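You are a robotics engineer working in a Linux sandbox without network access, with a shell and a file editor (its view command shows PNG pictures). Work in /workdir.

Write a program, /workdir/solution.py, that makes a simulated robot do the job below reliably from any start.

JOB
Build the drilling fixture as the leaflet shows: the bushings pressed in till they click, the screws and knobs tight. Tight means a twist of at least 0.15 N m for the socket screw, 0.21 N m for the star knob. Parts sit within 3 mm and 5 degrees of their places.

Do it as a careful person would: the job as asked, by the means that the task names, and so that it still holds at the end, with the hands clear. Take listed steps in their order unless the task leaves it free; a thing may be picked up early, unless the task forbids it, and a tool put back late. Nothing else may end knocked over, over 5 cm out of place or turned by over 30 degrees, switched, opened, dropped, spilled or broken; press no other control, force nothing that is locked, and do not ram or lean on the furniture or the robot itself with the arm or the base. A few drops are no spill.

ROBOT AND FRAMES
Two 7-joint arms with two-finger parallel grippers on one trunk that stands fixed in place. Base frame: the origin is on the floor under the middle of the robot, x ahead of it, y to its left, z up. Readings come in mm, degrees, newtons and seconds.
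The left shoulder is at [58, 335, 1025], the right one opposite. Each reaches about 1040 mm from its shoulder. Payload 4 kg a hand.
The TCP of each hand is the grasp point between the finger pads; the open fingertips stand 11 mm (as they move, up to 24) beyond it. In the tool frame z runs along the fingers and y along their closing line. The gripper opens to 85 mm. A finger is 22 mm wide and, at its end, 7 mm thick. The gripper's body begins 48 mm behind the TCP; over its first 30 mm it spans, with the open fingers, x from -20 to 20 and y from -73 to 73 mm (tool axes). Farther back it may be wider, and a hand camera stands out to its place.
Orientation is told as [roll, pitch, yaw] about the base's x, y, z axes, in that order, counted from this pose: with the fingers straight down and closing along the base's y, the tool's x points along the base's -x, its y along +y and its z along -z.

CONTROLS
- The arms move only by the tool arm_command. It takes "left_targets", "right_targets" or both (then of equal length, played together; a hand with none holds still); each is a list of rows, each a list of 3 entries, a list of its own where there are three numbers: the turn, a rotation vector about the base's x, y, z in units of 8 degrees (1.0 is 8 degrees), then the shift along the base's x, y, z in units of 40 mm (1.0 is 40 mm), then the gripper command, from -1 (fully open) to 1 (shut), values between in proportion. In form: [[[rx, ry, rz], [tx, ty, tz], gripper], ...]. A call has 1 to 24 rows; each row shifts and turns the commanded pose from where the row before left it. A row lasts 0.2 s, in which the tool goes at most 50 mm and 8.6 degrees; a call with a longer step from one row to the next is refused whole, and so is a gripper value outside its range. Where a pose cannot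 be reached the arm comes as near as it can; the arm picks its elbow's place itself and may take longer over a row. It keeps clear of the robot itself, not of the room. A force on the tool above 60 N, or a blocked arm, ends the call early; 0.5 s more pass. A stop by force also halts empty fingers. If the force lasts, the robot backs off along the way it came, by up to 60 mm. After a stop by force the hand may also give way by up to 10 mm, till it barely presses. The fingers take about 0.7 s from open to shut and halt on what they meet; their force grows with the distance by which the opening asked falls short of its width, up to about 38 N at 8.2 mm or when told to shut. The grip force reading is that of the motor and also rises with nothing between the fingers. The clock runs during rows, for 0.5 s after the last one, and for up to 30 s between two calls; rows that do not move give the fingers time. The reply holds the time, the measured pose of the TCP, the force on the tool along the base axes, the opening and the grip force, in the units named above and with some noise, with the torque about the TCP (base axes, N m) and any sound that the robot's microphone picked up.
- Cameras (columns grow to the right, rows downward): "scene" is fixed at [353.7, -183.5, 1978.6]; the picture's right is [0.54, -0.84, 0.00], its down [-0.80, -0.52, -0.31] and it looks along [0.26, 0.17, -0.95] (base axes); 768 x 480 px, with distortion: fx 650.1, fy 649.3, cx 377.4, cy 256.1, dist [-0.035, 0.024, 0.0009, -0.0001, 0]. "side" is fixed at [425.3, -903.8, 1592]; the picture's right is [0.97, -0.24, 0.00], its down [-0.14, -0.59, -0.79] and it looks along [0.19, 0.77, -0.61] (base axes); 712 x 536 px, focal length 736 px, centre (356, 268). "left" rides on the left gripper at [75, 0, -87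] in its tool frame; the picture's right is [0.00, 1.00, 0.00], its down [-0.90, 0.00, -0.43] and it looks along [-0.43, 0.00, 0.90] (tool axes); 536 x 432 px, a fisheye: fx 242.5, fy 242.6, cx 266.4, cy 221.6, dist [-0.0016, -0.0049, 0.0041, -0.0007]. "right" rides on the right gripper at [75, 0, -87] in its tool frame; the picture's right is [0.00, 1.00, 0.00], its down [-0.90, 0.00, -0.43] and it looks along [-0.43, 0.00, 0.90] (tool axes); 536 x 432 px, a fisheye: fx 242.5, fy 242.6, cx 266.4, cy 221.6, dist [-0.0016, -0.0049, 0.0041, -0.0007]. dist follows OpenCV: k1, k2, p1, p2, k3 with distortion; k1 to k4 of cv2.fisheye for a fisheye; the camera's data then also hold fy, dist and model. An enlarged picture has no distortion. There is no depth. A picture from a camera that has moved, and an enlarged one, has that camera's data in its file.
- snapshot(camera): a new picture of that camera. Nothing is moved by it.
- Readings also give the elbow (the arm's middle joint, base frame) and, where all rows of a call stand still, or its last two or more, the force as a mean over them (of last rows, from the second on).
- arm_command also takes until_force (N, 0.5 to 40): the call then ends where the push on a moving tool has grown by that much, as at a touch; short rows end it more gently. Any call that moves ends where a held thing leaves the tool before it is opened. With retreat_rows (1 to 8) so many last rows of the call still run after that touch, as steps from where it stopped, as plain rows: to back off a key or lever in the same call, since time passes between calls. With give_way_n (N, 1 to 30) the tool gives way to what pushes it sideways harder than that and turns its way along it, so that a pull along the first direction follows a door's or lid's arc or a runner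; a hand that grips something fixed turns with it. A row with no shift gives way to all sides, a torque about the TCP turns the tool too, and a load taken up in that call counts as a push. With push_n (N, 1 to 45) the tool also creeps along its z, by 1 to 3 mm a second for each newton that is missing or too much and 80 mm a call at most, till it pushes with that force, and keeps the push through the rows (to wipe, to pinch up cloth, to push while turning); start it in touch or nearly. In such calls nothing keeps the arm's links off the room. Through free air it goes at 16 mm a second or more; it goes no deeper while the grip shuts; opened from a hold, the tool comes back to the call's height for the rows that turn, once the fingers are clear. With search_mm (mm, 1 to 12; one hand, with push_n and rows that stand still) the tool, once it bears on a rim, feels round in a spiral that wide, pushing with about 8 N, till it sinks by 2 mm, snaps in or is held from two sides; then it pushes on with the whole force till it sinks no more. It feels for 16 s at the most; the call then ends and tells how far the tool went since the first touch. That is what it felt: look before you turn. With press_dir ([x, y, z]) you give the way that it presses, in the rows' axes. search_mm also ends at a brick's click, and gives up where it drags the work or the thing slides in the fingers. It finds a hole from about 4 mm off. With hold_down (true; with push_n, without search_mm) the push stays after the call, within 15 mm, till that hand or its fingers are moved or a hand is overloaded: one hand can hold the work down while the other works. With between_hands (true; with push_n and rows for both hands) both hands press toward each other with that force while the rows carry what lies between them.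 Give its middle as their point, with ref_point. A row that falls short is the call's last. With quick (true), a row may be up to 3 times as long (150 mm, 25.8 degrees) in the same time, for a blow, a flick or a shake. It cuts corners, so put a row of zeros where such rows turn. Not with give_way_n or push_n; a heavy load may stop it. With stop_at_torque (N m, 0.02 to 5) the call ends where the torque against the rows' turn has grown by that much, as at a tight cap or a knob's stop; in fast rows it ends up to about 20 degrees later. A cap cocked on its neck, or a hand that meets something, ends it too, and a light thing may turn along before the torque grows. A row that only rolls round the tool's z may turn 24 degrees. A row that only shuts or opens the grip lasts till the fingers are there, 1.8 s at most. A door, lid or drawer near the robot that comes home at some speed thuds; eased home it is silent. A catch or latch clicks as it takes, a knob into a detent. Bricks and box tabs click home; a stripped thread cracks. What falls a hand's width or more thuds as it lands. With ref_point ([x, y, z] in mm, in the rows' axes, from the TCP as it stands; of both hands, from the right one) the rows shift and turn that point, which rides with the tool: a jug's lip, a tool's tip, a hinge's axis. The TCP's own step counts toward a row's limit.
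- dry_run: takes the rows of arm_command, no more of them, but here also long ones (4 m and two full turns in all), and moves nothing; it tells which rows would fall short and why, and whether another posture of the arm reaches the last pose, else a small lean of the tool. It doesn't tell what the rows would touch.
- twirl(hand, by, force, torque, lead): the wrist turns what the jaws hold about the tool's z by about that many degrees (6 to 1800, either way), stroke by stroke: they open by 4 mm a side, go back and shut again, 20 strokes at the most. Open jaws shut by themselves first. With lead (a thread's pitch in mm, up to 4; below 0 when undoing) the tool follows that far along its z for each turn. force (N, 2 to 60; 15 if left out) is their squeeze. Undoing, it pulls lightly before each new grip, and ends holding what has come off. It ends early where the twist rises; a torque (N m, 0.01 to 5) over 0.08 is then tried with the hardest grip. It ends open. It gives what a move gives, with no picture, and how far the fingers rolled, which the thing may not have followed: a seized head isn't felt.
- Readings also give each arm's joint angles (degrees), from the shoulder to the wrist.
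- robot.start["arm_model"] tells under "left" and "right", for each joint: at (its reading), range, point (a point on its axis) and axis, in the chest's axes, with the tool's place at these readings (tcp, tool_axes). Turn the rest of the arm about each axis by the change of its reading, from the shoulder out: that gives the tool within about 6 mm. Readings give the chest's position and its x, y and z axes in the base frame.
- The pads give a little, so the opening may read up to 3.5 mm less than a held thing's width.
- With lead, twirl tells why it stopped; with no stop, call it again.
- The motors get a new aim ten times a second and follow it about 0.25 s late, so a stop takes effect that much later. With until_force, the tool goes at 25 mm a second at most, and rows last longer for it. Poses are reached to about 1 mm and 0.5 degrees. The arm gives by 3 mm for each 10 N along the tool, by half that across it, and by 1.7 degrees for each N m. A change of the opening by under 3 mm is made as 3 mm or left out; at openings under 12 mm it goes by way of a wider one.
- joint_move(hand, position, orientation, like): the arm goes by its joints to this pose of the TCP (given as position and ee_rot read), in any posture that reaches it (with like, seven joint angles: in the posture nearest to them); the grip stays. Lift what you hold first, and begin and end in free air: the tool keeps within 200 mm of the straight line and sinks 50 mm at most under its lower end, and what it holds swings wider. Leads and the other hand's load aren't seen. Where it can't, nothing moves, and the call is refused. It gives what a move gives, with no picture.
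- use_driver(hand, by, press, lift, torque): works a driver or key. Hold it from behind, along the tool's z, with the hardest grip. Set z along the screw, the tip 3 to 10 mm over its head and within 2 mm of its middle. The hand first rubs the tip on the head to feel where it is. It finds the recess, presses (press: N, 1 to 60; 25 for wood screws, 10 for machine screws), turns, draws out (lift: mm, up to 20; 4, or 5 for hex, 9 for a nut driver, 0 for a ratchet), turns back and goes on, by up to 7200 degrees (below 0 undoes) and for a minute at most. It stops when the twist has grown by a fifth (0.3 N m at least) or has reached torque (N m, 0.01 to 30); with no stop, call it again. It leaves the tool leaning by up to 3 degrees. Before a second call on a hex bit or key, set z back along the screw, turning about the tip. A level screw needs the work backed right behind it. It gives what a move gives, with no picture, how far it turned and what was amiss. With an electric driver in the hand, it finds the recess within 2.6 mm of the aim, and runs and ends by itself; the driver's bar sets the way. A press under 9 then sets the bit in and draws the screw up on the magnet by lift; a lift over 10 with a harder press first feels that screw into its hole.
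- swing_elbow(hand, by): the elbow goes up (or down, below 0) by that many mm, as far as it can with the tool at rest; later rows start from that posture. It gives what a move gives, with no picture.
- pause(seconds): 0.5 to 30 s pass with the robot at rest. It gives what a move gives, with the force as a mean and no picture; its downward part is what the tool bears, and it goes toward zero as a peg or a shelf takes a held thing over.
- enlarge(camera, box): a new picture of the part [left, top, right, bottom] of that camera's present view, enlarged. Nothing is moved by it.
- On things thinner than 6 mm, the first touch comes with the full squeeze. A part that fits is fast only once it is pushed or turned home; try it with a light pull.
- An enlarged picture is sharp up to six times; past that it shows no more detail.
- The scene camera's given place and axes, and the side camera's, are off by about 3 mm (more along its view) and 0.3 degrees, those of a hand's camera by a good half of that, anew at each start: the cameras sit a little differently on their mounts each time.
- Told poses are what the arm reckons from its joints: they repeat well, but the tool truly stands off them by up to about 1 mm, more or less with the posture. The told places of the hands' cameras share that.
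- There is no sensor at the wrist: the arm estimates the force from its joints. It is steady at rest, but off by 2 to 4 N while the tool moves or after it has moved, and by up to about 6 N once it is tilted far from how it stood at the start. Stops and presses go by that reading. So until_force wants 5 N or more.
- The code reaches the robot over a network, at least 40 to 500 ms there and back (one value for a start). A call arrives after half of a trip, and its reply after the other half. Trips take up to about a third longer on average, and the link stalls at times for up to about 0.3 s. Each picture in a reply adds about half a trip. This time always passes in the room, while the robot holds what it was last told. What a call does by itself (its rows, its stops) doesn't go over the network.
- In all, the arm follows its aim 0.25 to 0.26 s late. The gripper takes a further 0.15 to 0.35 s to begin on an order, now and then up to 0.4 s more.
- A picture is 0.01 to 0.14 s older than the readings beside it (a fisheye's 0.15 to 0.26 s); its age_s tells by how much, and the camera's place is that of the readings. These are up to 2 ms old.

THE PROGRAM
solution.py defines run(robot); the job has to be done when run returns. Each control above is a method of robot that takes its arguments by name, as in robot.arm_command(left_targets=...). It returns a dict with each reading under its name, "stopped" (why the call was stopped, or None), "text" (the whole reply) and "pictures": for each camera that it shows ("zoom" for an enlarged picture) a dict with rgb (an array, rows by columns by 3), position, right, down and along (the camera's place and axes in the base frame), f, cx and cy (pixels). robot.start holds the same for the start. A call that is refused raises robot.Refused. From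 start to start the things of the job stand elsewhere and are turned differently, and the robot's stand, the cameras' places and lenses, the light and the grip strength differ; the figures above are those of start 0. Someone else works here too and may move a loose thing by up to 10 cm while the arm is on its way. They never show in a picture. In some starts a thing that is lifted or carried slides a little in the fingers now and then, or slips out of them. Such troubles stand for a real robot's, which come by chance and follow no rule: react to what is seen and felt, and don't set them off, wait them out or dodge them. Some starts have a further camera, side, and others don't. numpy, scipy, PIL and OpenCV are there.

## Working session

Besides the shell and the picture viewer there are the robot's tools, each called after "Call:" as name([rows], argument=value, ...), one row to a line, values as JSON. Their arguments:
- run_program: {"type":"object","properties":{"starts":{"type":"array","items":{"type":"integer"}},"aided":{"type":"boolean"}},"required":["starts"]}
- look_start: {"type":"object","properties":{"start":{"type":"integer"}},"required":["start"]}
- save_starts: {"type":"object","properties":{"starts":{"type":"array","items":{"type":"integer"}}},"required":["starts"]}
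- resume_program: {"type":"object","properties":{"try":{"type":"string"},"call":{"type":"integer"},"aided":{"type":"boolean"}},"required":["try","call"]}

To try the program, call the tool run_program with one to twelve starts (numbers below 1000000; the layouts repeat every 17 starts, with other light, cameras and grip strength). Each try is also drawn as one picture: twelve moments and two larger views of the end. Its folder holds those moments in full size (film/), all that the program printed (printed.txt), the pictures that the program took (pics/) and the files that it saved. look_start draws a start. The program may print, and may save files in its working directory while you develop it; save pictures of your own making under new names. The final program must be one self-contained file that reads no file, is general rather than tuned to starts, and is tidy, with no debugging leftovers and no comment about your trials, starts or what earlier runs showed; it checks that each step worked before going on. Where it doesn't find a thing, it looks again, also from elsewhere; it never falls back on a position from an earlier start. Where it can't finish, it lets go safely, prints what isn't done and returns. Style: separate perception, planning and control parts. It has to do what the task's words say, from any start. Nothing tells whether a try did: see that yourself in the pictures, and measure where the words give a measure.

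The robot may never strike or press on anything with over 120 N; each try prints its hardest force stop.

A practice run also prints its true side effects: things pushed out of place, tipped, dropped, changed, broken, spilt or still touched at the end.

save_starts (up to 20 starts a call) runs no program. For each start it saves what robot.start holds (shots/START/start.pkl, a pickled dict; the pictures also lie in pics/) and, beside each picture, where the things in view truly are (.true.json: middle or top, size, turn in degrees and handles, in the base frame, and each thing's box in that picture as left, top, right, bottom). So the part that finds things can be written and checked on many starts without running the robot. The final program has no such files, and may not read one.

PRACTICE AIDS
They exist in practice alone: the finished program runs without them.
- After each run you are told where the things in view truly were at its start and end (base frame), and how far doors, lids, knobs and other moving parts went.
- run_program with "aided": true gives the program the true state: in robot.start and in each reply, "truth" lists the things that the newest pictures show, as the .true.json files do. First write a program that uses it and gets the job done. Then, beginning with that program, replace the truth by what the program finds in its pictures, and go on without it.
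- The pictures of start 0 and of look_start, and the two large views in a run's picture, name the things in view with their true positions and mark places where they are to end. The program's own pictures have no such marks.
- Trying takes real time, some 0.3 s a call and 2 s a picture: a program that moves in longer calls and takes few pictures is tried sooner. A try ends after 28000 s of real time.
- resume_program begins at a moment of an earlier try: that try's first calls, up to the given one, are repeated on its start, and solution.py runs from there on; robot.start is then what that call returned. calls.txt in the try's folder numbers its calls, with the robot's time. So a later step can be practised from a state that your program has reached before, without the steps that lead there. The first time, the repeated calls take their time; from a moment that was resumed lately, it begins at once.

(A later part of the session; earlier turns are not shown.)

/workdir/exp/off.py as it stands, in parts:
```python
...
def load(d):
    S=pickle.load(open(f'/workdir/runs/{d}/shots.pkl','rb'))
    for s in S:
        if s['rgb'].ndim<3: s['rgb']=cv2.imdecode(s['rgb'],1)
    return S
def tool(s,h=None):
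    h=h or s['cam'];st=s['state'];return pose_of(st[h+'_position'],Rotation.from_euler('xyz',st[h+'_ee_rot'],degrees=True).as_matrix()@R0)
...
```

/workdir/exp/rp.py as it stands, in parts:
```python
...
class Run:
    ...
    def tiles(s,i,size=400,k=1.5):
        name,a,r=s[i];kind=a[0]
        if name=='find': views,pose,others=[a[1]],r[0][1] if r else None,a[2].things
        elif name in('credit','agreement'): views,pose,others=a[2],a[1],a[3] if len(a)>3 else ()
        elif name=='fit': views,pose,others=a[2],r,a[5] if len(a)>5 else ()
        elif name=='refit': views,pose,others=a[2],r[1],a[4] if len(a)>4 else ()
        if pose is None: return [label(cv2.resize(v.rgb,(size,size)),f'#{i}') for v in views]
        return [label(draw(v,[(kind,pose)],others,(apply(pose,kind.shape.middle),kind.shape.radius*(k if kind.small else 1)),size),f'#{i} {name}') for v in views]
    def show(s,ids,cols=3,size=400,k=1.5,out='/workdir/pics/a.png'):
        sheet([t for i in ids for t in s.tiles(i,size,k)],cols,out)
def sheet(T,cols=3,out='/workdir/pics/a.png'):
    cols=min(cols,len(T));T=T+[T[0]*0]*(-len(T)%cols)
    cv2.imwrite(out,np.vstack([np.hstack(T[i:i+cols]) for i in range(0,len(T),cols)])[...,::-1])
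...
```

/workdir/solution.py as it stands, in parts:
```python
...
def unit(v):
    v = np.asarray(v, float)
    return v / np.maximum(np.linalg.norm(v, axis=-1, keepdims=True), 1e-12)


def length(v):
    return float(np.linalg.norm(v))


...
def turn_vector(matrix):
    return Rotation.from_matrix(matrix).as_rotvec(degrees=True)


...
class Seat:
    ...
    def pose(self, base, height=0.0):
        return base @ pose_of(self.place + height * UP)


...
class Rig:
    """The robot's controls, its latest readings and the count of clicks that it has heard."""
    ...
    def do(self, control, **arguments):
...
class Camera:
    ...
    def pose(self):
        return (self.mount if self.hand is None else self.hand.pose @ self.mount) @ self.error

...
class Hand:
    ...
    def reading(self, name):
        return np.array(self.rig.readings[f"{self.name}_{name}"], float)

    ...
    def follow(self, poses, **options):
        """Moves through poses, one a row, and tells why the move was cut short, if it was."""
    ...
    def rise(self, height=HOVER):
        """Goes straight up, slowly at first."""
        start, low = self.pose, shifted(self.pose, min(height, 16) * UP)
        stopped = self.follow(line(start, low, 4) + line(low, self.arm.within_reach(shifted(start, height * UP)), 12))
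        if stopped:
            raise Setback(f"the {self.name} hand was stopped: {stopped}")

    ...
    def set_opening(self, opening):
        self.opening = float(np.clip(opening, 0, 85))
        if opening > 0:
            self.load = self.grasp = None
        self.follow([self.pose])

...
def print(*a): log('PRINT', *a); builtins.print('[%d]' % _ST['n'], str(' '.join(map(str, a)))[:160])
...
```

View /workdir/pics/a.png

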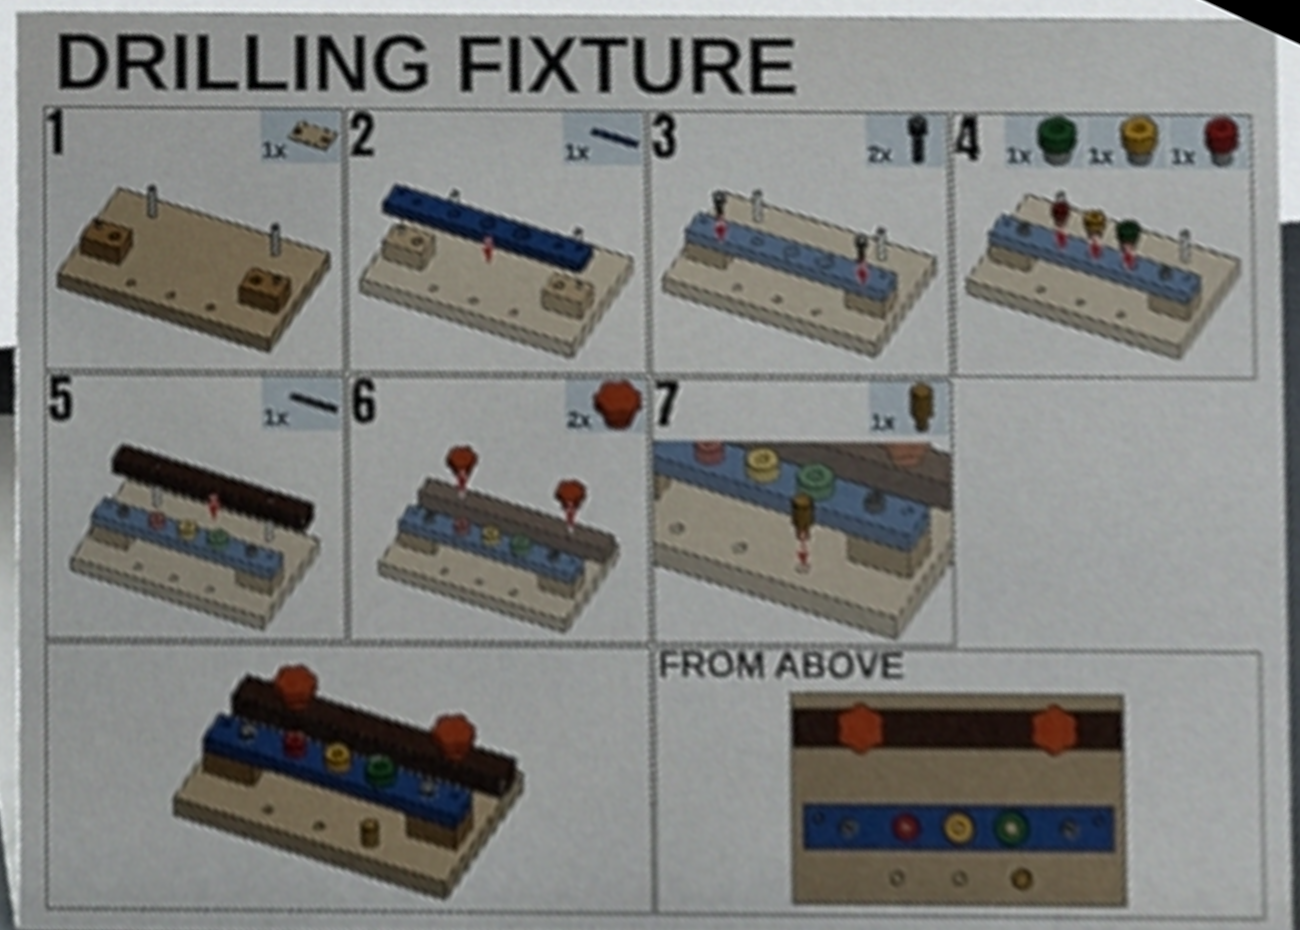

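```bash
cd /workdir; cat > exp/shim.py <<'E'
import builtins, traceback, time
np.set_printoptions(precision=2, suppress=True, linewidth=200)
_LOG = open('log.txt', 'w')
def log(*a): builtins.print(*a, file=_LOG, flush=True)
class Shim:
    def __init__(s, robot):
        s.r = robot; s.start = dict(robot.pause(seconds=0.5))
        s.start['pictures'] = {c: robot.snapshot(camera=c)['pictures'][c] for c in ('left', 'right', 'scene')}
        s.start.setdefault('chest position', [0, 0, 1024.7])
    def __getattr__(s, n): return getattr(s.r, n)
def run(robot):
    try: main(Rig(Shim(robot)))
    except Exception: builtins.print(traceback.format_exc()[-900:])
E
cat > exp/x1.py <<'E'
def main(rig):
    h = rig.hands[1]
    def st(tag):
        r = rig.readings
        T = [t for t in r.get('truth') or [] if 'screw' in t['name'] or 'base' in t['name']]
        log(tag, round(r['t']), r['right_position'], r['right_ee_rot'][2], 'Fz', r['right_contact_force'][2], 'Tz', r['right_torque'][2], 'g', r['right_finger_gap'], r['right_finger_force'], [(t['centre'], t['yaw']) for t in T if t['centre'][1] > -200], r['stopped'] or '', r.get('fingers rolled', ''), r.get('strokes', ''))
    h.follow([h.pose] * 2); log([t for t in rig.readings['truth'] if 'screw' in t['name'] or 'key' in t['name']][:3]); st('start')
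    def roll(a, n): rig.do('arm_command', right_targets=[[[0, 0, a / 8], [0, 0, 0], 1 - 2 * h.opening / 85]] * n)
    h.set_opening(21); roll(20, 14); st('back')
    h.set_opening(0); st('shut')
    for i in range(14):
        roll(-10, 2); st('turn')
    h.follow([h.pose] * 3); st('hold'); h.set_opening(21); h.follow([h.pose] * 3); st('open')
    roll(20, 14); h.set_opening(0); st('shut')
    for i in range(10):
        roll(-10, 2); st('turn')
        if i % 2:
            h.set_opening(21); h.follow([h.pose] * 3); st('   open'); h.set_opening(0)
    h.set_opening(21)
    for tq in (0.2, 0.3, 0.45):
        rig.do('twirl', hand='right', by=200, force=60, torque=tq); st('twirl %.2f' % tq)
E
cat src/[a-e]_*.py exp/shim.py exp/x1.py > solution.py
```

```text
(no output)
```

Call:
resume_program(try="011_start4", call=371, aided=true)

```text
start 4: the program ran to its end; ended at 873 s after 56 calls; force stops 0; side effects: none; picture: runs/012_start4/film.png
truly, at the start (base frame, mm): bushing bridge middle [715.0, 100.0, 763.0], turned 0.0 degrees; fixture fence middle [715.0, 32.0, 767.0], turned 0.0 degrees; stop pin middle [747.0, -345.0, 773.0], turned -90.0 degrees; socket screw middle [565.0, -429.0, 754.0], turned -122.0 degrees; socket screw middle [698.0, -420.0, 754.0], turned -67.0 degrees; star knob middle [745.0, 157.0, 762.0], turned -27.0 degrees; star knob middle [814.0, 299.0, 753.0], turned -121.0 degrees; red drill bushing middle [705.0, -345.0, 770.0], turned -90.0 degrees; yellow drill bushing middle [610.0, -345.0, 770.0], turned -90.0 degrees; green drill bushing middle [657.0, -345.0, 770.0], turned -90.0 degrees; t-handle hex key middle [760.0, -435.0, 812.0], turned -90.0 degrees; fixture parts board middle [715.0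, -150.0, 769.0], turned -90.0 degrees; drilling fixture base middle [725.0, -150.0, 777.0], turned -90.0 degrees
truly, at the end (base frame, mm): bushing bridge middle [636.0, -151.0, 796.0], turned -90.0 degrees; fixture fence middle [715.0, 32.0, 767.0], turned 0.0 degrees; stop pin middle [747.0, -345.0, 773.0], turned -90.0 degrees; socket screw middle [636.0, -231.0, 801.0], turned 179.0 degrees; socket screw middle [636.0, -71.0, 794.0], turned -140.0 degrees; star knob middle [745.0, 157.0, 762.0], turned -27.0 degrees; star knob middle [814.0, 299.0, 753.0], turned -121.0 degrees; red drill bushing middle [705.0, -345.0, 770.0], turned -90.0 degrees; yellow drill bushing middle [610.0, -345.0, 770.0], turned -90.0 degrees; green drill bushing middle [657.0, -345.0, 770.0], turned -90.0 degrees; drilling fixture base middle [656.0, -151.0, 777.0], turned -90.0 degrees; fixture parts board middle [715.0, -150.0, 769.0], turned -90.0 degrees; t-handle hex key middle [760.0, -435.0, 812.0], turned -90.0 degrees; fixture leaflet middle [1050.0, -210.0, 873.0], turned -97.0 degrees
```

```bash
cd /workdir; cat $(ls -d runs/* | tail -1)/log.txt | cut -c1-900
```

```text
[{'name': 'socket screw', 'centre': [637.0, -231.0, 801.0], 'size': [13.0, 13.0, 34.0], 'yaw': 179.0, 'tilt': 0, 'foot_top_z': [784.0, 818.0]}, {'name': 'socket screw', 'centre': [636.0, -71.0, 795.0], 'size': [13.0, 13.0, 34.0], 'yaw': -124.0, 'tilt': 0, 'foot_top_z': [778.0, 812.0]}, {'name': 't-handle hex key', 'centre': [760.0, -435.0, 812.0], 'size': [20.0, 76.0, 114.0], 'yaw': -90.0, 'tilt': 0, 'foot_top_z': [755.0, 869.0]}]
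start 723 [635.3, -70.7, 831.5] 26.0 Fz 0.3 Tz 0.03 g 18.4 0.1 [([636.0, -71.0, 795.0], -124.0), ([656.0, -151.0, 777.0], -90.0)]   
back 730 [635.5, -71.1, 831.6] -53.7 Fz 1.0 Tz -0.07 g 21.6 0.1 [([636.0, -71.0, 795.0], -124.0), ([656.0, -151.0, 777.0], -90.0)]   
shut 731 [635.8, -70.7, 831.7] -53.9 Fz 1.3 Tz -0.11 g 12.8 37.7 [([636.0, -71.0, 795.0], -124.0), ([656.0, -151.0, 777.0], -90.0)]   
turn 732 [635.8, -70.8, 831.7] -73.8 Fz 2.2 Tz 0.04 g 12.8 37.8 [([636.0, -71.0, 795.0], -144.0), ([656.0, -151.0, 777.0], -90.0)]   
turn 734 [635.8, -70.9, 831.6] -93.8 Fz 0.7 Tz -0.04 g 12.8 37.4 [([636.0, -71.0, 795.0], -164.0), ([656.0, -151.0, 777.0], -90.0)]   
turn 735 [635.8, -70.9, 831.5] -114.0 Fz 0.6 Tz -0.13 g 12.8 38.2 [([636.0, -71.0, 795.0], 176.0), ([656.0, -151.0, 777.0], -90.0)]   
turn 737 [635.7, -71.0, 831.4] -133.9 Fz 0.2 Tz -0.03 g 12.8 37.8 [([636.0, -71.0, 795.0], 156.0), ([656.0, -151.0, 777.0], -90.0)]   
turn 738 [635.6, -71.1, 831.5] -153.9 Fz -1.6 Tz 0.08 g 12.8 37.9 [([636.0, -71.0, 795.0], 136.0), ([656.0, -151.0, 777.0], -90.0)]   
turn 739 [635.5, -71.2, 831.6] -173.7 Fz -1.5 Tz -0.09 g 12.8 37.7 [([636.0, -71.0, 795.0], 116.0), ([656.0, -151.0, 777.0], -90.0)]   
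turn 740 [635.5, -71.0, 831.3] 166.1 Fz -1.3 Tz -0.05 g 12.8 38.1 [([636.0, -71.0, 795.0], 95.0), ([656.0, -151.0, 777.0], -90.0)]   
turn 741 [635.6, -71.1, 831.6] 146.1 Fz -1.4 Tz -0.07 g 12.8 37.9 [([636.0, -71.0, 795.0], 75.0), ([656.0, -151.0, 777.0], -90.0)]   
turn 742 [635.6, -70.9, 831.5] 126.2 Fz -1.7 Tz -0.15 g 12.8 37.6 [([636.0, -71.0, 795.0], 55.0), ([656.0, -151.0, 777.0], -90.0)]   
turn 744 [635.6, -71.0, 831.8] 106.1 Fz -2.3 Tz -0.17 g 12.8 37.7 [([636.0, -71.0, 795.0], 35.0), ([656.0, -151.0, 777.0], -90.0)]   
turn 745 [635.7, -70.8, 831.2] 86.2 Fz -2.0 Tz 0.03 g 12.8 38.1 [([636.0, -71.0, 795.0], 14.0), ([656.0, -151.0, 777.0], -90.0)]   
turn 746 [635.7, -70.7, 831.1] 66.1 Fz -1.7 Tz -0.12 g 12.8 37.2 [([636.0, -71.0, 794.0], -6.0), ([656.0, -151.0, 777.0], -90.0)]   
turn 747 [635.8, -70.7, 831.4] 46.1 Fz -1.2 Tz -0.03 g 12.8 37.9 [([636.0, -71.0, 795.0], -27.0), ([656.0, -151.0, 777.0], -90.0)]   
turn 748 [635.9, -70.7, 831.5] 26.1 Fz 0.6 Tz -0.11 g 12.8 37.5 [([636.0, -71.0, 795.0], -47.0), ([656.0, -151.0, 777.0], -90.0)]   
hold 750 [635.9, -70.6, 831.5] 26.3 Fz 0.7 Tz -0.11 g 12.8 37.7 [([636.0, -71.0, 795.0], -47.0), ([656.0, -151.0, 777.0], -90.0)]   
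open 753 [635.8, -70.7, 832.0] 26.3 Fz 1.3 Tz -0.07 g 21.6 0.1 [([636.0, -71.0, 794.0], -47.0), ([656.0, -151.0, 777.0], -90.0)]   
shut 760 [635.5, -70.7, 832.3] -54.0 Fz 1.7 Tz -0.1 g 13.1 37.6 [([636.0, -71.0, 794.0], -47.0), ([656.0, -151.0, 777.0], -90.0)]   
turn 761 [635.6, -70.7, 832.2] -74.0 Fz 4.2 Tz 0.02 g 13.1 38.3 [([636.0, -71.0, 794.0], -67.0), ([656.0, -151.0, 777.0], -90.0)]   
turn 762 [635.7, -70.8, 832.1] -93.9 Fz 4.1 Tz -0.08 g 13.1 37.5 [([636.0, -71.0, 794.0], -87.0), ([656.0, -151.0, 777.0], -90.0)]   
   open 765 [635.3, -70.8, 831.8] -93.8 Fz 1.8 Tz -0.01 g 20.9 0.0 [([636.0, -71.0, 794.0], -87.0), ([656.0, -151.0, 777.0], -90.0)]   
turn 768 [635.5, -70.9, 831.7] -113.8 Fz 1.2 Tz -0.12 g 13.1 37.2 [([635.0, -71.0, 794.0], -107.0), ([656.0, -151.0, 777.0], -90.0)]   
turn 769 [635.6, -71.0, 831.7] -134.0 Fz 0.9 Tz -0.13 g 11.5 37.7 [([635.0, -71.0, 794.0], -106.0), ([656.0, -151.0, 777.0], -90.0)]   
   open 772 [635.6, -70.9, 831.7] -133.9 Fz 1.0 Tz -0.11 g 20.3 0.1 [([635.0, -71.0, 794.0], -106.0), ([656.0, -151.0, 777.0], -90.0)]   
turn 774 [635.9, -71.0, 831.6] -153.5 Fz 0.6 Tz 0.15 g 11.5 38.3 [([635.0, -71.0, 794.0], -122.0), ([656.0, -151.0, 777.0], -90.0)]   
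turn 775 [635.9, -71.1, 831.6] -173.4 Fz 1.7 Tz 0.28 g 12.4 37.5 [([635.0, -71.0, 794.0], -133.0), ([656.0, -151.0, 777.0], -90.0)]   
   open 778 [635.9, -71.1, 831.6] -174.0 Fz 1.0 Tz 0.05 g 21.2 0.0 [([635.0, -71.0, 794.0], -133.0), ([656.0, -151.0, 777.0], -90.0)]   
turn 781 [635.9, -71.3, 831.6] 166.3 Fz 1.4 Tz 0.1 g 13.1 37.8 [([635.0, -71.0, 794.0], -134.0), ([656.0, -151.0, 777.0], -90.0)]   
turn 782 [635.4, -71.2, 831.6] 145.7 Fz 0.7 Tz -0.19 g 12.4 38.2 [([635.0, -71.0, 794.0], -134.0), ([656.0, -151.0, 777.0], -90.0)]   
   open 785 [635.5, -71.2, 831.6] 146.0 Fz 0.6 Tz 0.01 g 21.2 0.0 [([635.0, -71.0, 794.0], -133.0), ([656.0, -151.0, 777.0], -90.0)]   
turn 787 [635.4, -71.3, 831.6] 126.8 Fz 1.3 Tz 0.02 g 12.4 37.9 [([635.0, -71.0, 794.0], -134.0), ([656.0, -151.0, 777.0], -90.0)]   
turn 788 [635.1, -71.0, 831.7] 106.2 Fz -0.4 Tz -0.05 g 13.1 37.8 [([635.0, -71.0, 794.0], -134.0), ([656.0, -151.0, 777.0], -90.0)]   
   open 791 [635.1, -71.0, 831.7] 106.2 Fz -0.6 Tz -0.18 g 20.9 0.1 [([635.0, -71.0, 794.0], -134.0), ([656.0, -151.0, 777.0], -90.0)]   
twirl 0.20 810 [635.4, -71.7, 832.0] 131.9 Fz 0.9 Tz -0.22 g 20.9 0.1 [([635.0, -71.0, 794.0], -134.0), ([656.0, -151.0, 777.0], -90.0)] the twist at the wrist rose to the torque asked for 32.0 2
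twirl 0.30 850 [635.3, -71.4, 831.4] 99.6 Fz 1.6 Tz -0.01 g 18.7 0.1 [([635.0, -71.0, 794.0], -139.0), ([656.0, -151.0, 777.0], -90.0)]  200.0 6
twirl 0.45 872 [635.4, -71.1, 831.8] 79.6 Fz 0.7 Tz -0.06 g 20.0 0.1 [([636.0, -71.0, 794.0], -140.0), ([656.0, -151.0, 777.0], -90.0)]  200.0 2
```

```bash
cd /workdir; python3 - <<'E'
import pickle
for s in (0,5):
    d=pickle.load(open(f'shots/{s}/start.pkl','rb')); print(d.keys()); print(d['text'][:300])
E
cat > exp/x1.py <<'E'
def main(rig):
    h = rig.hands[1]
    def st(tag):
        r = rig.readings
        T = [t for t in r.get('truth') or [] if 'screw' in t['name'] or 'base' in t['name']]
        log(tag, round(r['t']), r['right_position'][2], r['right_ee_rot'][2], 'Tz', r['right_torque'][2], 'g', r['right_finger_gap'], [t['yaw'] for t in T if t['centre'][1] > -200], r['stopped'] or '', r.get('fingers rolled', ''), r.get('strokes', ''))
    def roll(a, n, dz=0): rig.do('arm_command', right_targets=[[[0, 0, a / 8], [0, 0, dz / 40], 1 - 2 * h.opening / 85]] * n)
    def probe(a):
        h.set_opening(0); roll(a / 3, 3); t = h.reading('torque')[2]; g = h.gap; y = rig.readings['right_ee_rot'][2]
        h.set_opening(21); st('twist %.2f gap %.1f spring %.1f |' % (t - h.reading('torque')[2], g, y - rig.readings['right_ee_rot'][2]))
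    h.set_opening(21); roll(20, 14); h.set_opening(0); roll(-20, 14, -0.07); h.set_opening(21); roll(20, 14); h.set_opening(0); roll(-15, 3); h.set_opening(21); st('near')
    for i in range(30): probe(-4)
    for k in range(2):
        roll(20, 6 if k == 0 else 12); h.set_opening(0); roll(-10, 24); h.set_opening(21); st('slow stroke')
    for k in range(2):
        roll(20, 12); h.set_opening(0); roll(-24, 10); h.set_opening(21); st('fast stroke')
    for tq in (0.3, 0.3, 1, 1):
        rig.do('twirl', hand='right', by=200, force=60, torque=tq); st('twirl %.2f' % tq)
E
cat src/[a-e]_*.py exp/shim.py exp/x1.py > solution.py
```

```text
dict_keys(['stopped', 'text', 't', 'left_position', 'left_ee_rot', 'left_contact_force', 'left_torque', 'left_finger_gap', 'left_finger_force', 'left_joint angles', 'left_elbow', 'right_position', 'right_ee_rot', 'right_contact_force', 'right_torque', 'right_finger_gap', 'right_finger_force', 'right_joint angles', 'right_elbow', 'chest position', 'chest axes', 'pictures', 'arm_model'])
t: 0.0
left_position: [498.7, 216.2, 999.8]
left_ee_rot: [0.0, 0.0, 0.1]
left_contact_force: [0.0, 0.0, 0.0]
left_torque: [0.0, 0.0, 0.0]
left_finger_gap: 85.3
left_finger_force: 0.1
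left_joint angles: [-25.1, 39.4, -71.2, 86.2, 37.5, 81.2, 132.2]
left_elbow: [292.9, 450.1, 1354.0]
right_position: [
dict_keys(['stopped', 'text', 't', 'left_position', 'left_ee_rot', 'left_contact_force', 'left_torque', 'left_finger_gap', 'left_finger_force', 'left_joint angles', 'left_elbow', 'right_position', 'right_ee_rot', 'right_contact_force', 'right_torque', 'right_finger_gap', 'right_finger_force', 'right_joint angles', 'right_elbow', 'chest position', 'chest axes', 'pictures', 'arm_model'])
t: 0.0
left_position: [434.9, 147.9, 1056.1]
left_ee_rot: [0.0, 0.0, 0.0]
left_contact_force: [0.0, 0.0, 0.0]
left_torque: [0.0, 0.0, 0.0]
left_finger_gap: 85.1
left_finger_force: 0.0
left_joint angles: [-4.0, 19.9, -42.1, 85.9, 13.4, 79.4, 141.2]
left_elbow: [198.0, 347.0, 1422.2]
right_position: [
```

Call:
resume_program(try="011_start4", call=371, aided=true)

```text
start 4: the program ran to its end; ended at 1074 s after 123 calls; force stops 0; side effects: none; picture: runs/013_start4/film.png
truly, at the start (base frame, mm): bushing bridge middle [715.0, 100.0, 763.0], turned 0.0 degrees; fixture fence middle [715.0, 32.0, 767.0], turned 0.0 degrees; stop pin middle [747.0, -345.0, 773.0], turned -90.0 degrees; socket screw middle [565.0, -429.0, 754.0], turned -122.0 degrees; socket screw middle [698.0, -420.0, 754.0], turned -67.0 degrees; star knob middle [745.0, 157.0, 762.0], turned -27.0 degrees; star knob middle [814.0, 299.0, 753.0], turned -121.0 degrees; red drill bushing middle [705.0, -345.0, 770.0], turned -90.0 degrees; yellow drill bushing middle [610.0, -345.0, 770.0], turned -90.0 degrees; green drill bushing middle [657.0, -345.0, 770.0], turned -90.0 degrees; t-handle hex key middle [760.0, -435.0, 812.0], turned -90.0 degrees; fixture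 parts board middle [715.0, -150.0, 769.0], turned -90.0 degrees; drilling fixture base middle [725.0, -150.0, 777.0], turned -90.0 degrees
truly, at the end (base frame, mm): bushing bridge middle [636.0, -150.0, 796.0], turned -90.0 degrees; fixture fence middle [715.0, 32.0, 767.0], turned 0.0 degrees; stop pin middle [747.0, -345.0, 773.0], turned -90.0 degrees; socket screw middle [636.0, -230.0, 801.0], turned 179.0 degrees; socket screw middle [636.0, -70.0, 794.0], turned -148.0 degrees; star knob middle [745.0, 157.0, 762.0], turned -27.0 degrees; star knob middle [814.0, 299.0, 753.0], turned -121.0 degrees; red drill bushing middle [705.0, -345.0, 770.0], turned -90.0 degrees; yellow drill bushing middle [610.0, -345.0, 770.0], turned -90.0 degrees; green drill bushing middle [657.0, -345.0, 770.0], turned -90.0 degrees; drilling fixture base middle [656.0, -150.0, 777.0], turned -90.0 degrees; fixture parts board middle [715.0, -150.0, 769.0], turned -90.0 degrees; t-handle hex key middle [760.0, -435.0, 812.0], turned -90.0 degrees; fixture leaflet middle [1050.0, -210.0, 873.0], turned -97.0 degrees
```

```bash
cd /workdir; cat $(ls -d runs/* | tail -1)/log.txt | cut -c1-200
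```

```text
near 745 830.0 -98.7 Tz -0.1 g 20.9 [-93.0, -90.0]   
twist 0.01 gap 13.1 spring 0.1 | 750 830.0 -102.7 Tz -0.1 g 20.9 [-97.0, -90.0]   
twist 0.00 gap 13.1 spring 0.0 | 754 830.0 -106.9 Tz -0.18 g 20.9 [-102.0, -90.0]   
twist -0.01 gap 13.1 spring 0.0 | 758 830.0 -110.6 Tz -0.16 g 20.9 [-105.0, -90.0]   
twist 0.02 gap 13.1 spring 0.0 | 764 830.3 -114.8 Tz -0.09 g 20.9 [-109.0, -90.0]   
twist 0.06 gap 13.1 spring 0.1 | 768 830.2 -118.7 Tz -0.09 g 20.9 [-113.0, -90.0]   
twist 0.03 gap 12.8 spring 0.0 | 773 830.2 -122.6 Tz -0.01 g 21.6 [-113.0, -90.0]   
twist 0.01 gap 12.8 spring 0.0 | 777 830.3 -126.7 Tz 0.01 g 21.6 [-113.0, -90.0]   
twist -0.05 gap 12.4 spring 0.0 | 781 830.3 -130.8 Tz 0.05 g 21.2 [-113.0, -90.0]   
twist -0.01 gap 11.5 spring 0.0 | 785 830.4 -134.6 Tz -0.01 g 20.3 [-107.0, -90.0]   
twist 0.01 gap 11.5 spring 0.0 | 789 830.3 -138.6 Tz -0.13 g 21.6 [-109.0, -90.0]   
twist 0.07 gap 11.5 spring 0.0 | 793 830.5 -142.8 Tz -0.05 g 20.3 [-113.0, -90.0]   
twist 0.08 gap 11.2 spring 0.1 | 797 830.3 -146.8 Tz -0.07 g 21.6 [-117.0, -90.0]   
twist 0.10 gap 11.5 spring 0.1 | 802 830.3 -150.5 Tz -0.14 g 21.6 [-120.0, -90.0]   
twist 0.10 gap 11.5 spring 0.1 | 806 830.3 -154.6 Tz -0.18 g 20.3 [-123.0, -90.0]   
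twist 0.20 gap 11.5 spring 0.1 | 810 830.3 -158.5 Tz -0.22 g 20.3 [-126.0, -90.0]   
twist 0.15 gap 11.5 spring 0.6 | 814 830.4 -162.9 Tz -0.04 g 20.9 [-129.0, -90.0]   
twist 0.27 gap 12.1 spring 0.7 | 818 830.4 -166.9 Tz -0.08 g 20.9 [-132.0, -90.0]   
twist 0.19 gap 12.1 spring 0.6 | 822 830.5 -170.8 Tz 0.0 g 20.9 [-133.0, -90.0]   
twist 0.21 gap 12.4 spring 0.6 | 827 830.5 -174.8 Tz -0.04 g 21.2 [-134.0, -90.0]   
twist 0.21 gap 12.4 spring 0.6 | 831 830.6 -178.7 Tz -0.08 g 21.2 [-135.0, -90.0]   
twist 0.19 gap 12.8 spring 0.6 | 835 830.6 177.3 Tz -0.17 g 21.6 [-136.0, -90.0]   
twist 0.18 gap 12.8 spring 0.7 | 839 830.7 173.2 Tz -0.11 g 21.6 [-137.0, -90.0]   
twist 0.15 gap 13.1 spring 0.3 | 843 830.8 169.4 Tz -0.05 g 20.9 [-137.0, -90.0]   
twist 0.11 gap 13.1 spring 0.0 | 847 830.8 165.6 Tz -0.05 g 20.9 [-137.0, -90.0]   
twist 0.09 gap 13.1 spring 0.1 | 851 831.1 161.5 Tz 0.0 g 20.9 [-137.0, -90.0]   
twist 0.02 gap 13.1 spring 0.5 | 856 831.1 157.2 Tz 0.0 g 20.9 [-137.0, -90.0]   
twist -0.03 gap 12.8 spring 0.1 | 860 831.1 153.6 Tz 0.04 g 21.6 [-137.0, -90.0]   
twist 0.00 gap 12.8 spring 0.0 | 864 831.1 149.4 Tz -0.05 g 21.6 [-137.0, -90.0]   
twist -0.10 gap 12.4 spring 0.0 | 868 831.2 145.4 Tz 0.02 g 21.2 [-137.0, -90.0]   
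twist -0.15 gap 12.1 spring 0.0 | 873 831.1 141.3 Tz -0.04 g 20.9 [-136.0, -90.0]   
slow stroke 884 830.2 21.2 Tz -0.1 g 20.9 [-137.0, -90.0]   
slow stroke 898 830.1 21.3 Tz -0.02 g 21.2 [-138.0, -90.0]   
fast stroke 910 831.0 21.3 Tz -0.21 g 21.2 [-139.0, -90.0]   
fast stroke 921 830.6 21.3 Tz -0.05 g 21.2 [-140.0, -90.0]   
twirl 0.30 971 830.6 48.3 Tz -0.1 g 19.6 [-143.0, -90.0]  200.0 7
twirl 0.30 1013 830.8 18.5 Tz -0.1 g 20.3 [-145.0, -90.0]  200.0 6
twirl 1.00 1044 831.3 178.5 Tz -0.17 g 19.6 [-146.0, -90.0]  200.0 3
twirl 1.00 1074 831.6 159.1 Tz -0.04 g 18.7 [-148.0, -90.0]  200.0 4
```

```bash
cd /workdir
cat > exp/x2.py <<'E'
def main(rig):
    h = rig.hands[1]; h.set_opening(21); h.rise(80)
    rng = np.random.default_rng(0)
    def mv(d, n=1, rot=(0, 0, 0), **o):
        p = h.pose; rig.do('arm_command', right_targets=[[list(np.array(rot) / 8 / n), list(d / 40 / n), 1 - 2 * h.opening / 85]] * n, **o)
        return (h.pose - p)[:3, 3] - d, turn_vector(h.pose[:3, :3] @ p[:3, :3].T) - rot
    for L, n, o in ((0.1, 1, {}), (0.2, 1, {}), (0.3, 1, {}), (0.45, 1, {}), (0.7, 1, {}), (1, 1, {}), (2, 1, {}), (2, 10, {}), (8, 1, {}), (8, 5, {'until_force': 8}), (8, 24, {}), (8, 5, {'give_way_n': 5})):
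        E = [mv(unit(rng.normal(size=3)) * L, n, **o) for i in range(8)]
        log(L, n, o, 'err', np.array([length(e[0]) for e in E]), 'rot', np.array([length(e[1]) for e in E]), round(rig.readings['t']))
    for a in (0.1, 0.25, 0.5, 2):
        E = [mv(np.zeros(3), 1, unit(rng.normal(size=3)) * a) for i in range(8)]
        log('turn', a, 'err', np.array([length(e[0]) for e in E]), 'rot', np.array([length(e[1]) for e in E]))
E
cat src/[a-e]_*.py exp/shim.py exp/x2.py > solution.py
```

```text
(no output)
```

Call:
resume_program(try="011_start4", call=371)

```text
start 4: the program ran to its end; ended at 914 s after 134 calls; force stops 0; side effects: none; picture: runs/014_start4/film.png
truly, at the start (base frame, mm): bushing bridge middle [715.0, 100.0, 763.0], turned 0.0 degrees; fixture fence middle [715.0, 32.0, 767.0], turned 0.0 degrees; stop pin middle [747.0, -345.0, 773.0], turned -90.0 degrees; socket screw middle [565.0, -429.0, 754.0], turned -122.0 degrees; socket screw middle [698.0, -420.0, 754.0], turned -67.0 degrees; star knob middle [745.0, 157.0, 762.0], turned -27.0 degrees; star knob middle [814.0, 299.0, 753.0], turned -121.0 degrees; red drill bushing middle [705.0, -345.0, 770.0], turned -90.0 degrees; yellow drill bushing middle [610.0, -345.0, 770.0], turned -90.0 degrees; green drill bushing middle [657.0, -345.0, 770.0], turned -90.0 degrees; t-handle hex key middle [760.0, -435.0, 812.0], turned -90.0 degrees; fixture parts board middle [715.0, -150.0, 769.0], turned -90.0 degrees; drilling fixture base middle [725.0, -150.0, 777.0], turned -90.0 degrees
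truly, at the end (base frame, mm): bushing bridge middle [636.0, -151.0, 796.0], turned -90.0 degrees; fixture fence middle [715.0, 32.0, 767.0], turned 0.0 degrees; stop pin middle [747.0, -345.0, 773.0], turned -90.0 degrees; socket screw middle [637.0, -231.0, 801.0], turned 179.0 degrees; socket screw middle [636.0, -71.0, 795.0], turned -124.0 degrees; star knob middle [745.0, 157.0, 762.0], turned -27.0 degrees; star knob middle [814.0, 299.0, 753.0], turned -121.0 degrees; red drill bushing middle [705.0, -345.0, 770.0], turned -90.0 degrees; yellow drill bushing middle [610.0, -345.0, 770.0], turned -90.0 degrees; green drill bushing middle [657.0, -345.0, 770.0], turned -90.0 degrees; drilling fixture base middle [656.0, -151.0, 777.0], turned -90.0 degrees; fixture parts board middle [715.0, -150.0, 769.0], turned -90.0 degrees; t-handle hex key middle [760.0, -435.0, 812.0], turned -90.0 degrees; fixture leaflet middle [1050.0, -210.0, 873.0], turned -97.0 degrees
```

```bash
cd /workdir; cat $(ls -d runs/* | tail -1)/log.txt | cut -c1-200; awk -F'[[ ]' '$2>=76 && $2<=98' runs/011_start2/log.txt | cut -c1-200
```

```text
0.1 1 {} err [0.03 0.1  0.1  0.1  0.1  0.1  0.2  0.1 ] rot [0. 0. 0. 0. 0. 0. 0. 0.] 734
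0.2 1 {} err [0.3  0.2  0.2  0.25 0.2  0.27 0.2  0.2 ] rot [0. 0. 0. 0. 0. 0. 0. 0.] 742
0.3 1 {} err [0.37 1.12 0.2  0.23 0.3  0.26 0.3  1.03] rot [0. 0. 0. 0. 0. 0. 0. 0.] 750
0.45 1 {} err [0.35 0.45 0.45 0.45 0.45 0.71 0.35 0.82] rot [0. 0. 0. 0. 0. 0. 0. 0.] 757
0.7 1 {} err [0.79 1.26 0.86 0.77 1.57 0.7  0.73 0.78] rot [0. 0. 0. 0. 0. 0. 0. 0.] 765
1 1 {} err [0.32 1.33 1.06 0.32 1.09 0.94 0.29 0.94] rot [0. 0. 0. 0. 0. 0. 0. 0.] 773
2 1 {} err [0.72 0.65 1.1  1.28 0.65 1.34 0.51 0.44] rot [0.  0.  0.  0.  0.  0.  0.1 0.1] 780
2 10 {} err [0.6  0.75 0.72 0.63 0.63 0.87 1.21 1.33] rot [0. 0. 0. 0. 0. 0. 0. 0.] 803
8 1 {} err [0.54 0.68 1.07 0.87 1.   0.48 0.32 0.47] rot [0.   0.1  0.1  0.14 0.14 0.   0.   0.1 ] 810
8 5 {'until_force': 8} err [0.85 0.43 0.62 0.37 0.47 0.5  0.44 0.51] rot [0.1 0.  0.1 0.1 0.  0.  0.  0. ] 824
8 24 {} err [1.81 0.72 1.81 2.52 1.39 1.68 0.17 0.92] rot [0. 0. 0. 0. 0. 0. 0. 0.] 869
8 5 {'give_way_n': 5} err [0.7  0.33 0.31 0.8  0.37 1.02 0.73 0.59] rot [0. 0. 0. 0. 0. 0. 0. 0.] 883
turn 0.1 err [0.17 0.   0.   0.   0.   0.   0.3  0.71] rot [0.1  0.1  0.1  0.1  0.1  0.1  0.14 0.08]
turn 0.25 err [0.14 0.   0.   0.   0.1  0.28 0.22 0.14] rot [0.25 0.25 0.25 0.25 0.49 0.08 0.45 0.18]
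turn 0.5 err [0.   0.41 0.75 0.81 1.32 0.73 0.58 0.22] rot [0.5  0.17 0.1  0.13 0.35 0.34 0.19 0.46]
turn 2 err [0.41 1.56 1.43 0.24 0.73 0.36 1.03 1.32] rot [0.42 0.24 0.27 0.29 0.34 0.22 0.13 0.41]
[76 160s]   #136 fit bridge [611.1 281.4 747.5] t4.4 y-50.0 d[-0.71 -0.19  0.  ] a0.2 (0.0s)
[76 160s]   #137 credit bridge 0.97 (0.0s)
[77 161s]    . arm_c r 5 {'until_force': 8} [603.3, 277.1, 795.7] [3.9, 27.8, -138.1] F [0.0, -0.7, 0.0] T [0.0, 0.07, 0.03] g 41.4 q [ 52  66   3  47   9  40 -16]  
[78 162s]    . arm_c r 1  [603.6, 277.0, 794.8] [4.1, 27.3, -138.0] F [0.5, -0.1, -1.7] T [0.05, 0.04, -0.09] g 41.4 q [ 52  67   3  46   8  42 -16]  
[79 165s]    . arm_c r 12 {'until_force': 8} [603.7, 277.4, 772.5] [4.1, 27.3, -138.0] F [-0.6, -0.8, 0.1] T [0.22, -0.06, 0.11] g 41.4 q [ 52  69   3  46   9  40 -16]  
[80 167s]    . arm_c r 1  [603.5, 277.4, 772.5] [4.1, 27.3, -138.4] F [-0.3, -0.2, 0.9] T [0.04, 0.1, -0.02] g 31.9 q [ 52  69   4  46   9  40 -17]  
[81 169s]    . arm_c r 8  [603.8, 277.0, 817.4] [4.1, 27.2, -138.4] F [0.4, 0.7, -4.1] T [-0.13, 0.05, -0.03] g 31.9 q [ 52  65   3  45   8  44 -16]  
[81 169s] >> insert right bridge
[83 174s]    . arm_c r 18  [704.5, -110.1, 840.3] [-0.2, 30.2, -90.2] F [0.5, 1.5, -3.4] T [-0.2, 0.03, -0.05] g 31.9 q [ -9  66 -41  54   8  62  77]  
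[85 179s]    . arm_c l 24  [616.3, 148.2, 930.0] [47.5, -8.1, -169.6] F [-2.8, -1.7, 1.1] T [0.17, -0.57, 0.25] g 85.1 q [-34  60 -60  81   1  51 -19]  
[86 181s]    . arm_c l 5  [677.1, 55.9, 898.4] [58.1, -5.0, -173.8] F [-1.2, -0.9, 2.6] T [0.2, -0.59, 0.26] g 85.1 q [-24  74 -64  69   2  47 -12]  
[87 181s]   #140 fit base [728.  -98.7 748.8] t0.3 y-0.1 d[ 2.64  1.85 -1.77] a0.4 (0.0s)
[87 181s]   #141 agreement base 0.71 (0.0s)
[88 181s]   #142 fit base [ 724.  -100.2  749.9] t0.1 y0.1 d[-1.23  0.33 -0.67] a0.4 (0.0s)
[88 181s]   #143 agreement base 0.79 (0.0s)
[88 181s] >> measure_load right
[90 181s]   #144 refit bridge 0.73 [ 702.6 -100.2  816.7] t0.4 y0.2 d[-1.98  0.34  0.95] a0.1 (0.8s)
[91 183s]    . arm_c r 1  [705.6, -109.9, 838.1] [0.5, 29.9, -89.9] F [0.8, 1.7, -2.2] T [-0.31, 0.1, 0.02] g 31.9 q [ -9  66 -41  55   8  61  77]  
[92 184s]    . arm_c r 2  [706.1, -109.7, 824.8] [0.4, 29.9, -89.9] F [-0.1, 2.4, -2.0] T [-0.37, -0.1, 0.1] g 31.9 q [ -9  67 -41  55   9  60  78]  
[93 185s]    . arm_c r 1  [706.2, -109.8, 826.1] [-0.2, 30.1, -90.2] F [-2.5, 1.6, -4.0] T [-0.17, -0.33, 0.0] g 31.9 q [ -9  67 -41  54   8  61  78]  
[93 185s] >> measure_load right
[95 185s]   #145 refit bridge 0.80 [ 704.1 -100.1  802.2] t0.9 y0.2 d[0.07 0.01 0.25] a0.4 (0.9s)
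[96 188s]    . arm_c r 8 {'until_force': 8} [705.7, -109.8, 821.3] [-0.2, 30.1, -90.2] F [0.3, 2.0, -2.1] T [-0.33, 0.13, 0.04] g 31.9 q [ -9  67 -41  54   8  60  78] STOP stopped in row 7 (right hand
[97 190s]    . arm_c r 4  [705.8, -110.1, 829.4] [-0.1, 30.1, -90.2] F [0.0, 2.2, -3.8] T [-0.27, 0.05, 0.01] g 31.9 q [ -9  66 -41  54   8  61  78]  
[97 190s] PRINT Setback: the bridge does not go in.
[97 190s] >> let_go
```

```bash
cd /workdir; export OMP_NUM_THREADS=1; grep -E 'fit base|solve_mount' runs/011_start2/log.txt | head -13 | cut -c1-150; python3 - <<'E'
exec(open('exp/rp.py').read())
R=Run('011_start2');R.show([140,142,145],2,640)
E
```

```text
[9 23s]   #3 fit base [ 724.4 -100.   746.3] t0.0 y-0.0 d[ 0.21  0.67 -3.21] a0.1 (0.0s)
[9 23s]   #4 fit base [ 724.3 -100.   746.7] t0.0 y180.0 d[ 0.1   0.68 -2.79] a0.0 (0.0s)
[13 48s]   #11 fit base [ 727.3 -102.4  750.9] t0.6 y-0.1 d[ 2.62 -2.32  4.57] a0.6 (0.1s)
[16 52s]   #14 fit base [ 725.6 -102.6  749.3] t0.1 y-0.4 d[ 1.15 -2.6   3.02] a0.4 (0.1s)
[20 59s]   #17 fit base [ 724.6 -102.5  750.1] t0.3 y-0.3 d[ 0.19 -2.37  3.79] a0.4 (0.1s)
[23 63s]   #20 fit base [728.9 -99.8 749.9] t0.5 y-0.2 d[4.24 0.13 3.65] a0.5 (0.1s)
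[23 63s]   #22 solve_mount [-0.74 -1.06 -1.01] [ 0.01 -0.07 -0.05] base [ 726.7 -101.7  750.8] t0.0 y-0.2 (0.0s)
[30 77s]   #25 fit base [726.1 -99.8 748. ] t0.4 y0.1 d[1.48 0.15 1.76] a0.4 (0.1s)
[33 81s]   #28 fit base [723.2 -97.4 747.6] t0.2 y0.3 d[-1.09  2.55  1.36] a0.4 (0.0s)
[37 88s]   #31 fit base [ 724.9 -100.   749.5] t0.1 y0.1 d[0.4  0.   3.21] a0.2 (0.1s)
[40 91s]   #34 fit base [ 723.1 -100.3  748.3] t0.2 y-0.2 d[-1.24 -0.25  2.05] a0.2 (0.1s)
[40 91s]   #36 solve_mount [-0.26  0.68 -2.11] [ 0.01 -0.02 -0.02] base [723.8 -99.3 750.3] t0.0 y0.1 (0.0s)
[46 98s]   #40 refit base 0.83 [ 725.3 -100.5  750.6] t0.0 y-0.2 d[0.05 0.01 0.  ] a0.0 (0.0s)
```

View /workdir/pics/a.png

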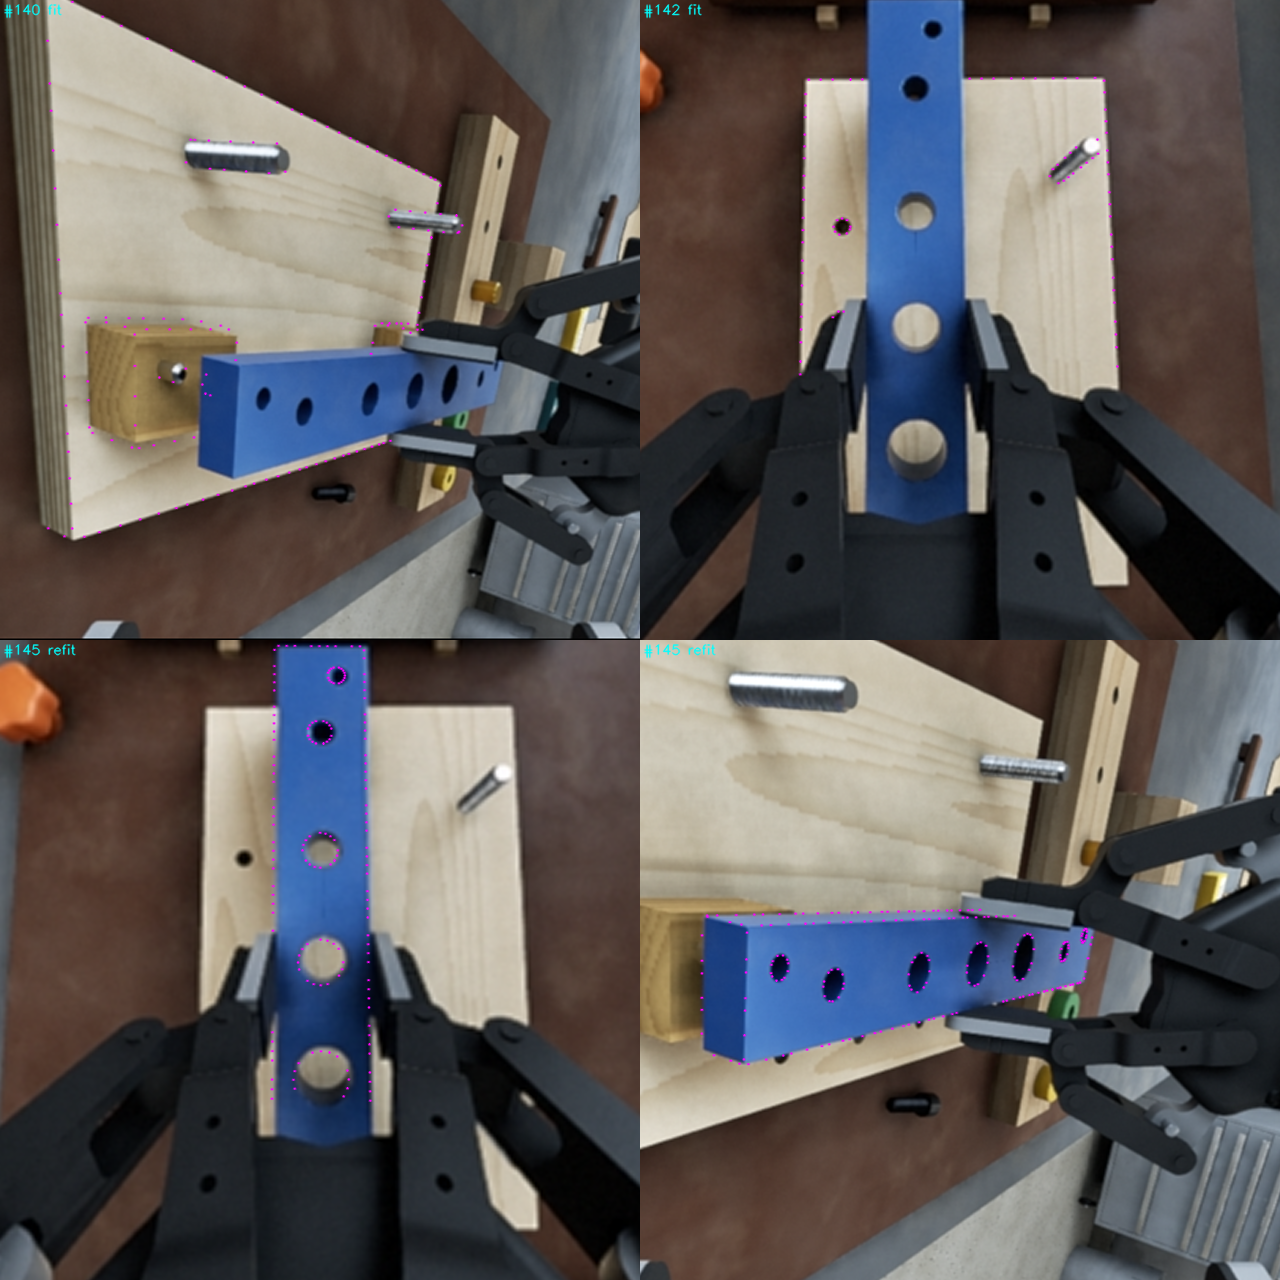

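```bash
cd /workdir; export OMP_NUM_THREADS=1; python3 - <<'E'
exec(open('exp/rp.py').read())
R=Run('011_start2');R4=Run('011_start4')
sheet(R.tiles(11,640)+R.tiles(14,640)+R.tiles(20,640)+R4.tiles(14,640),2)
E
```

```text
(no output)
```

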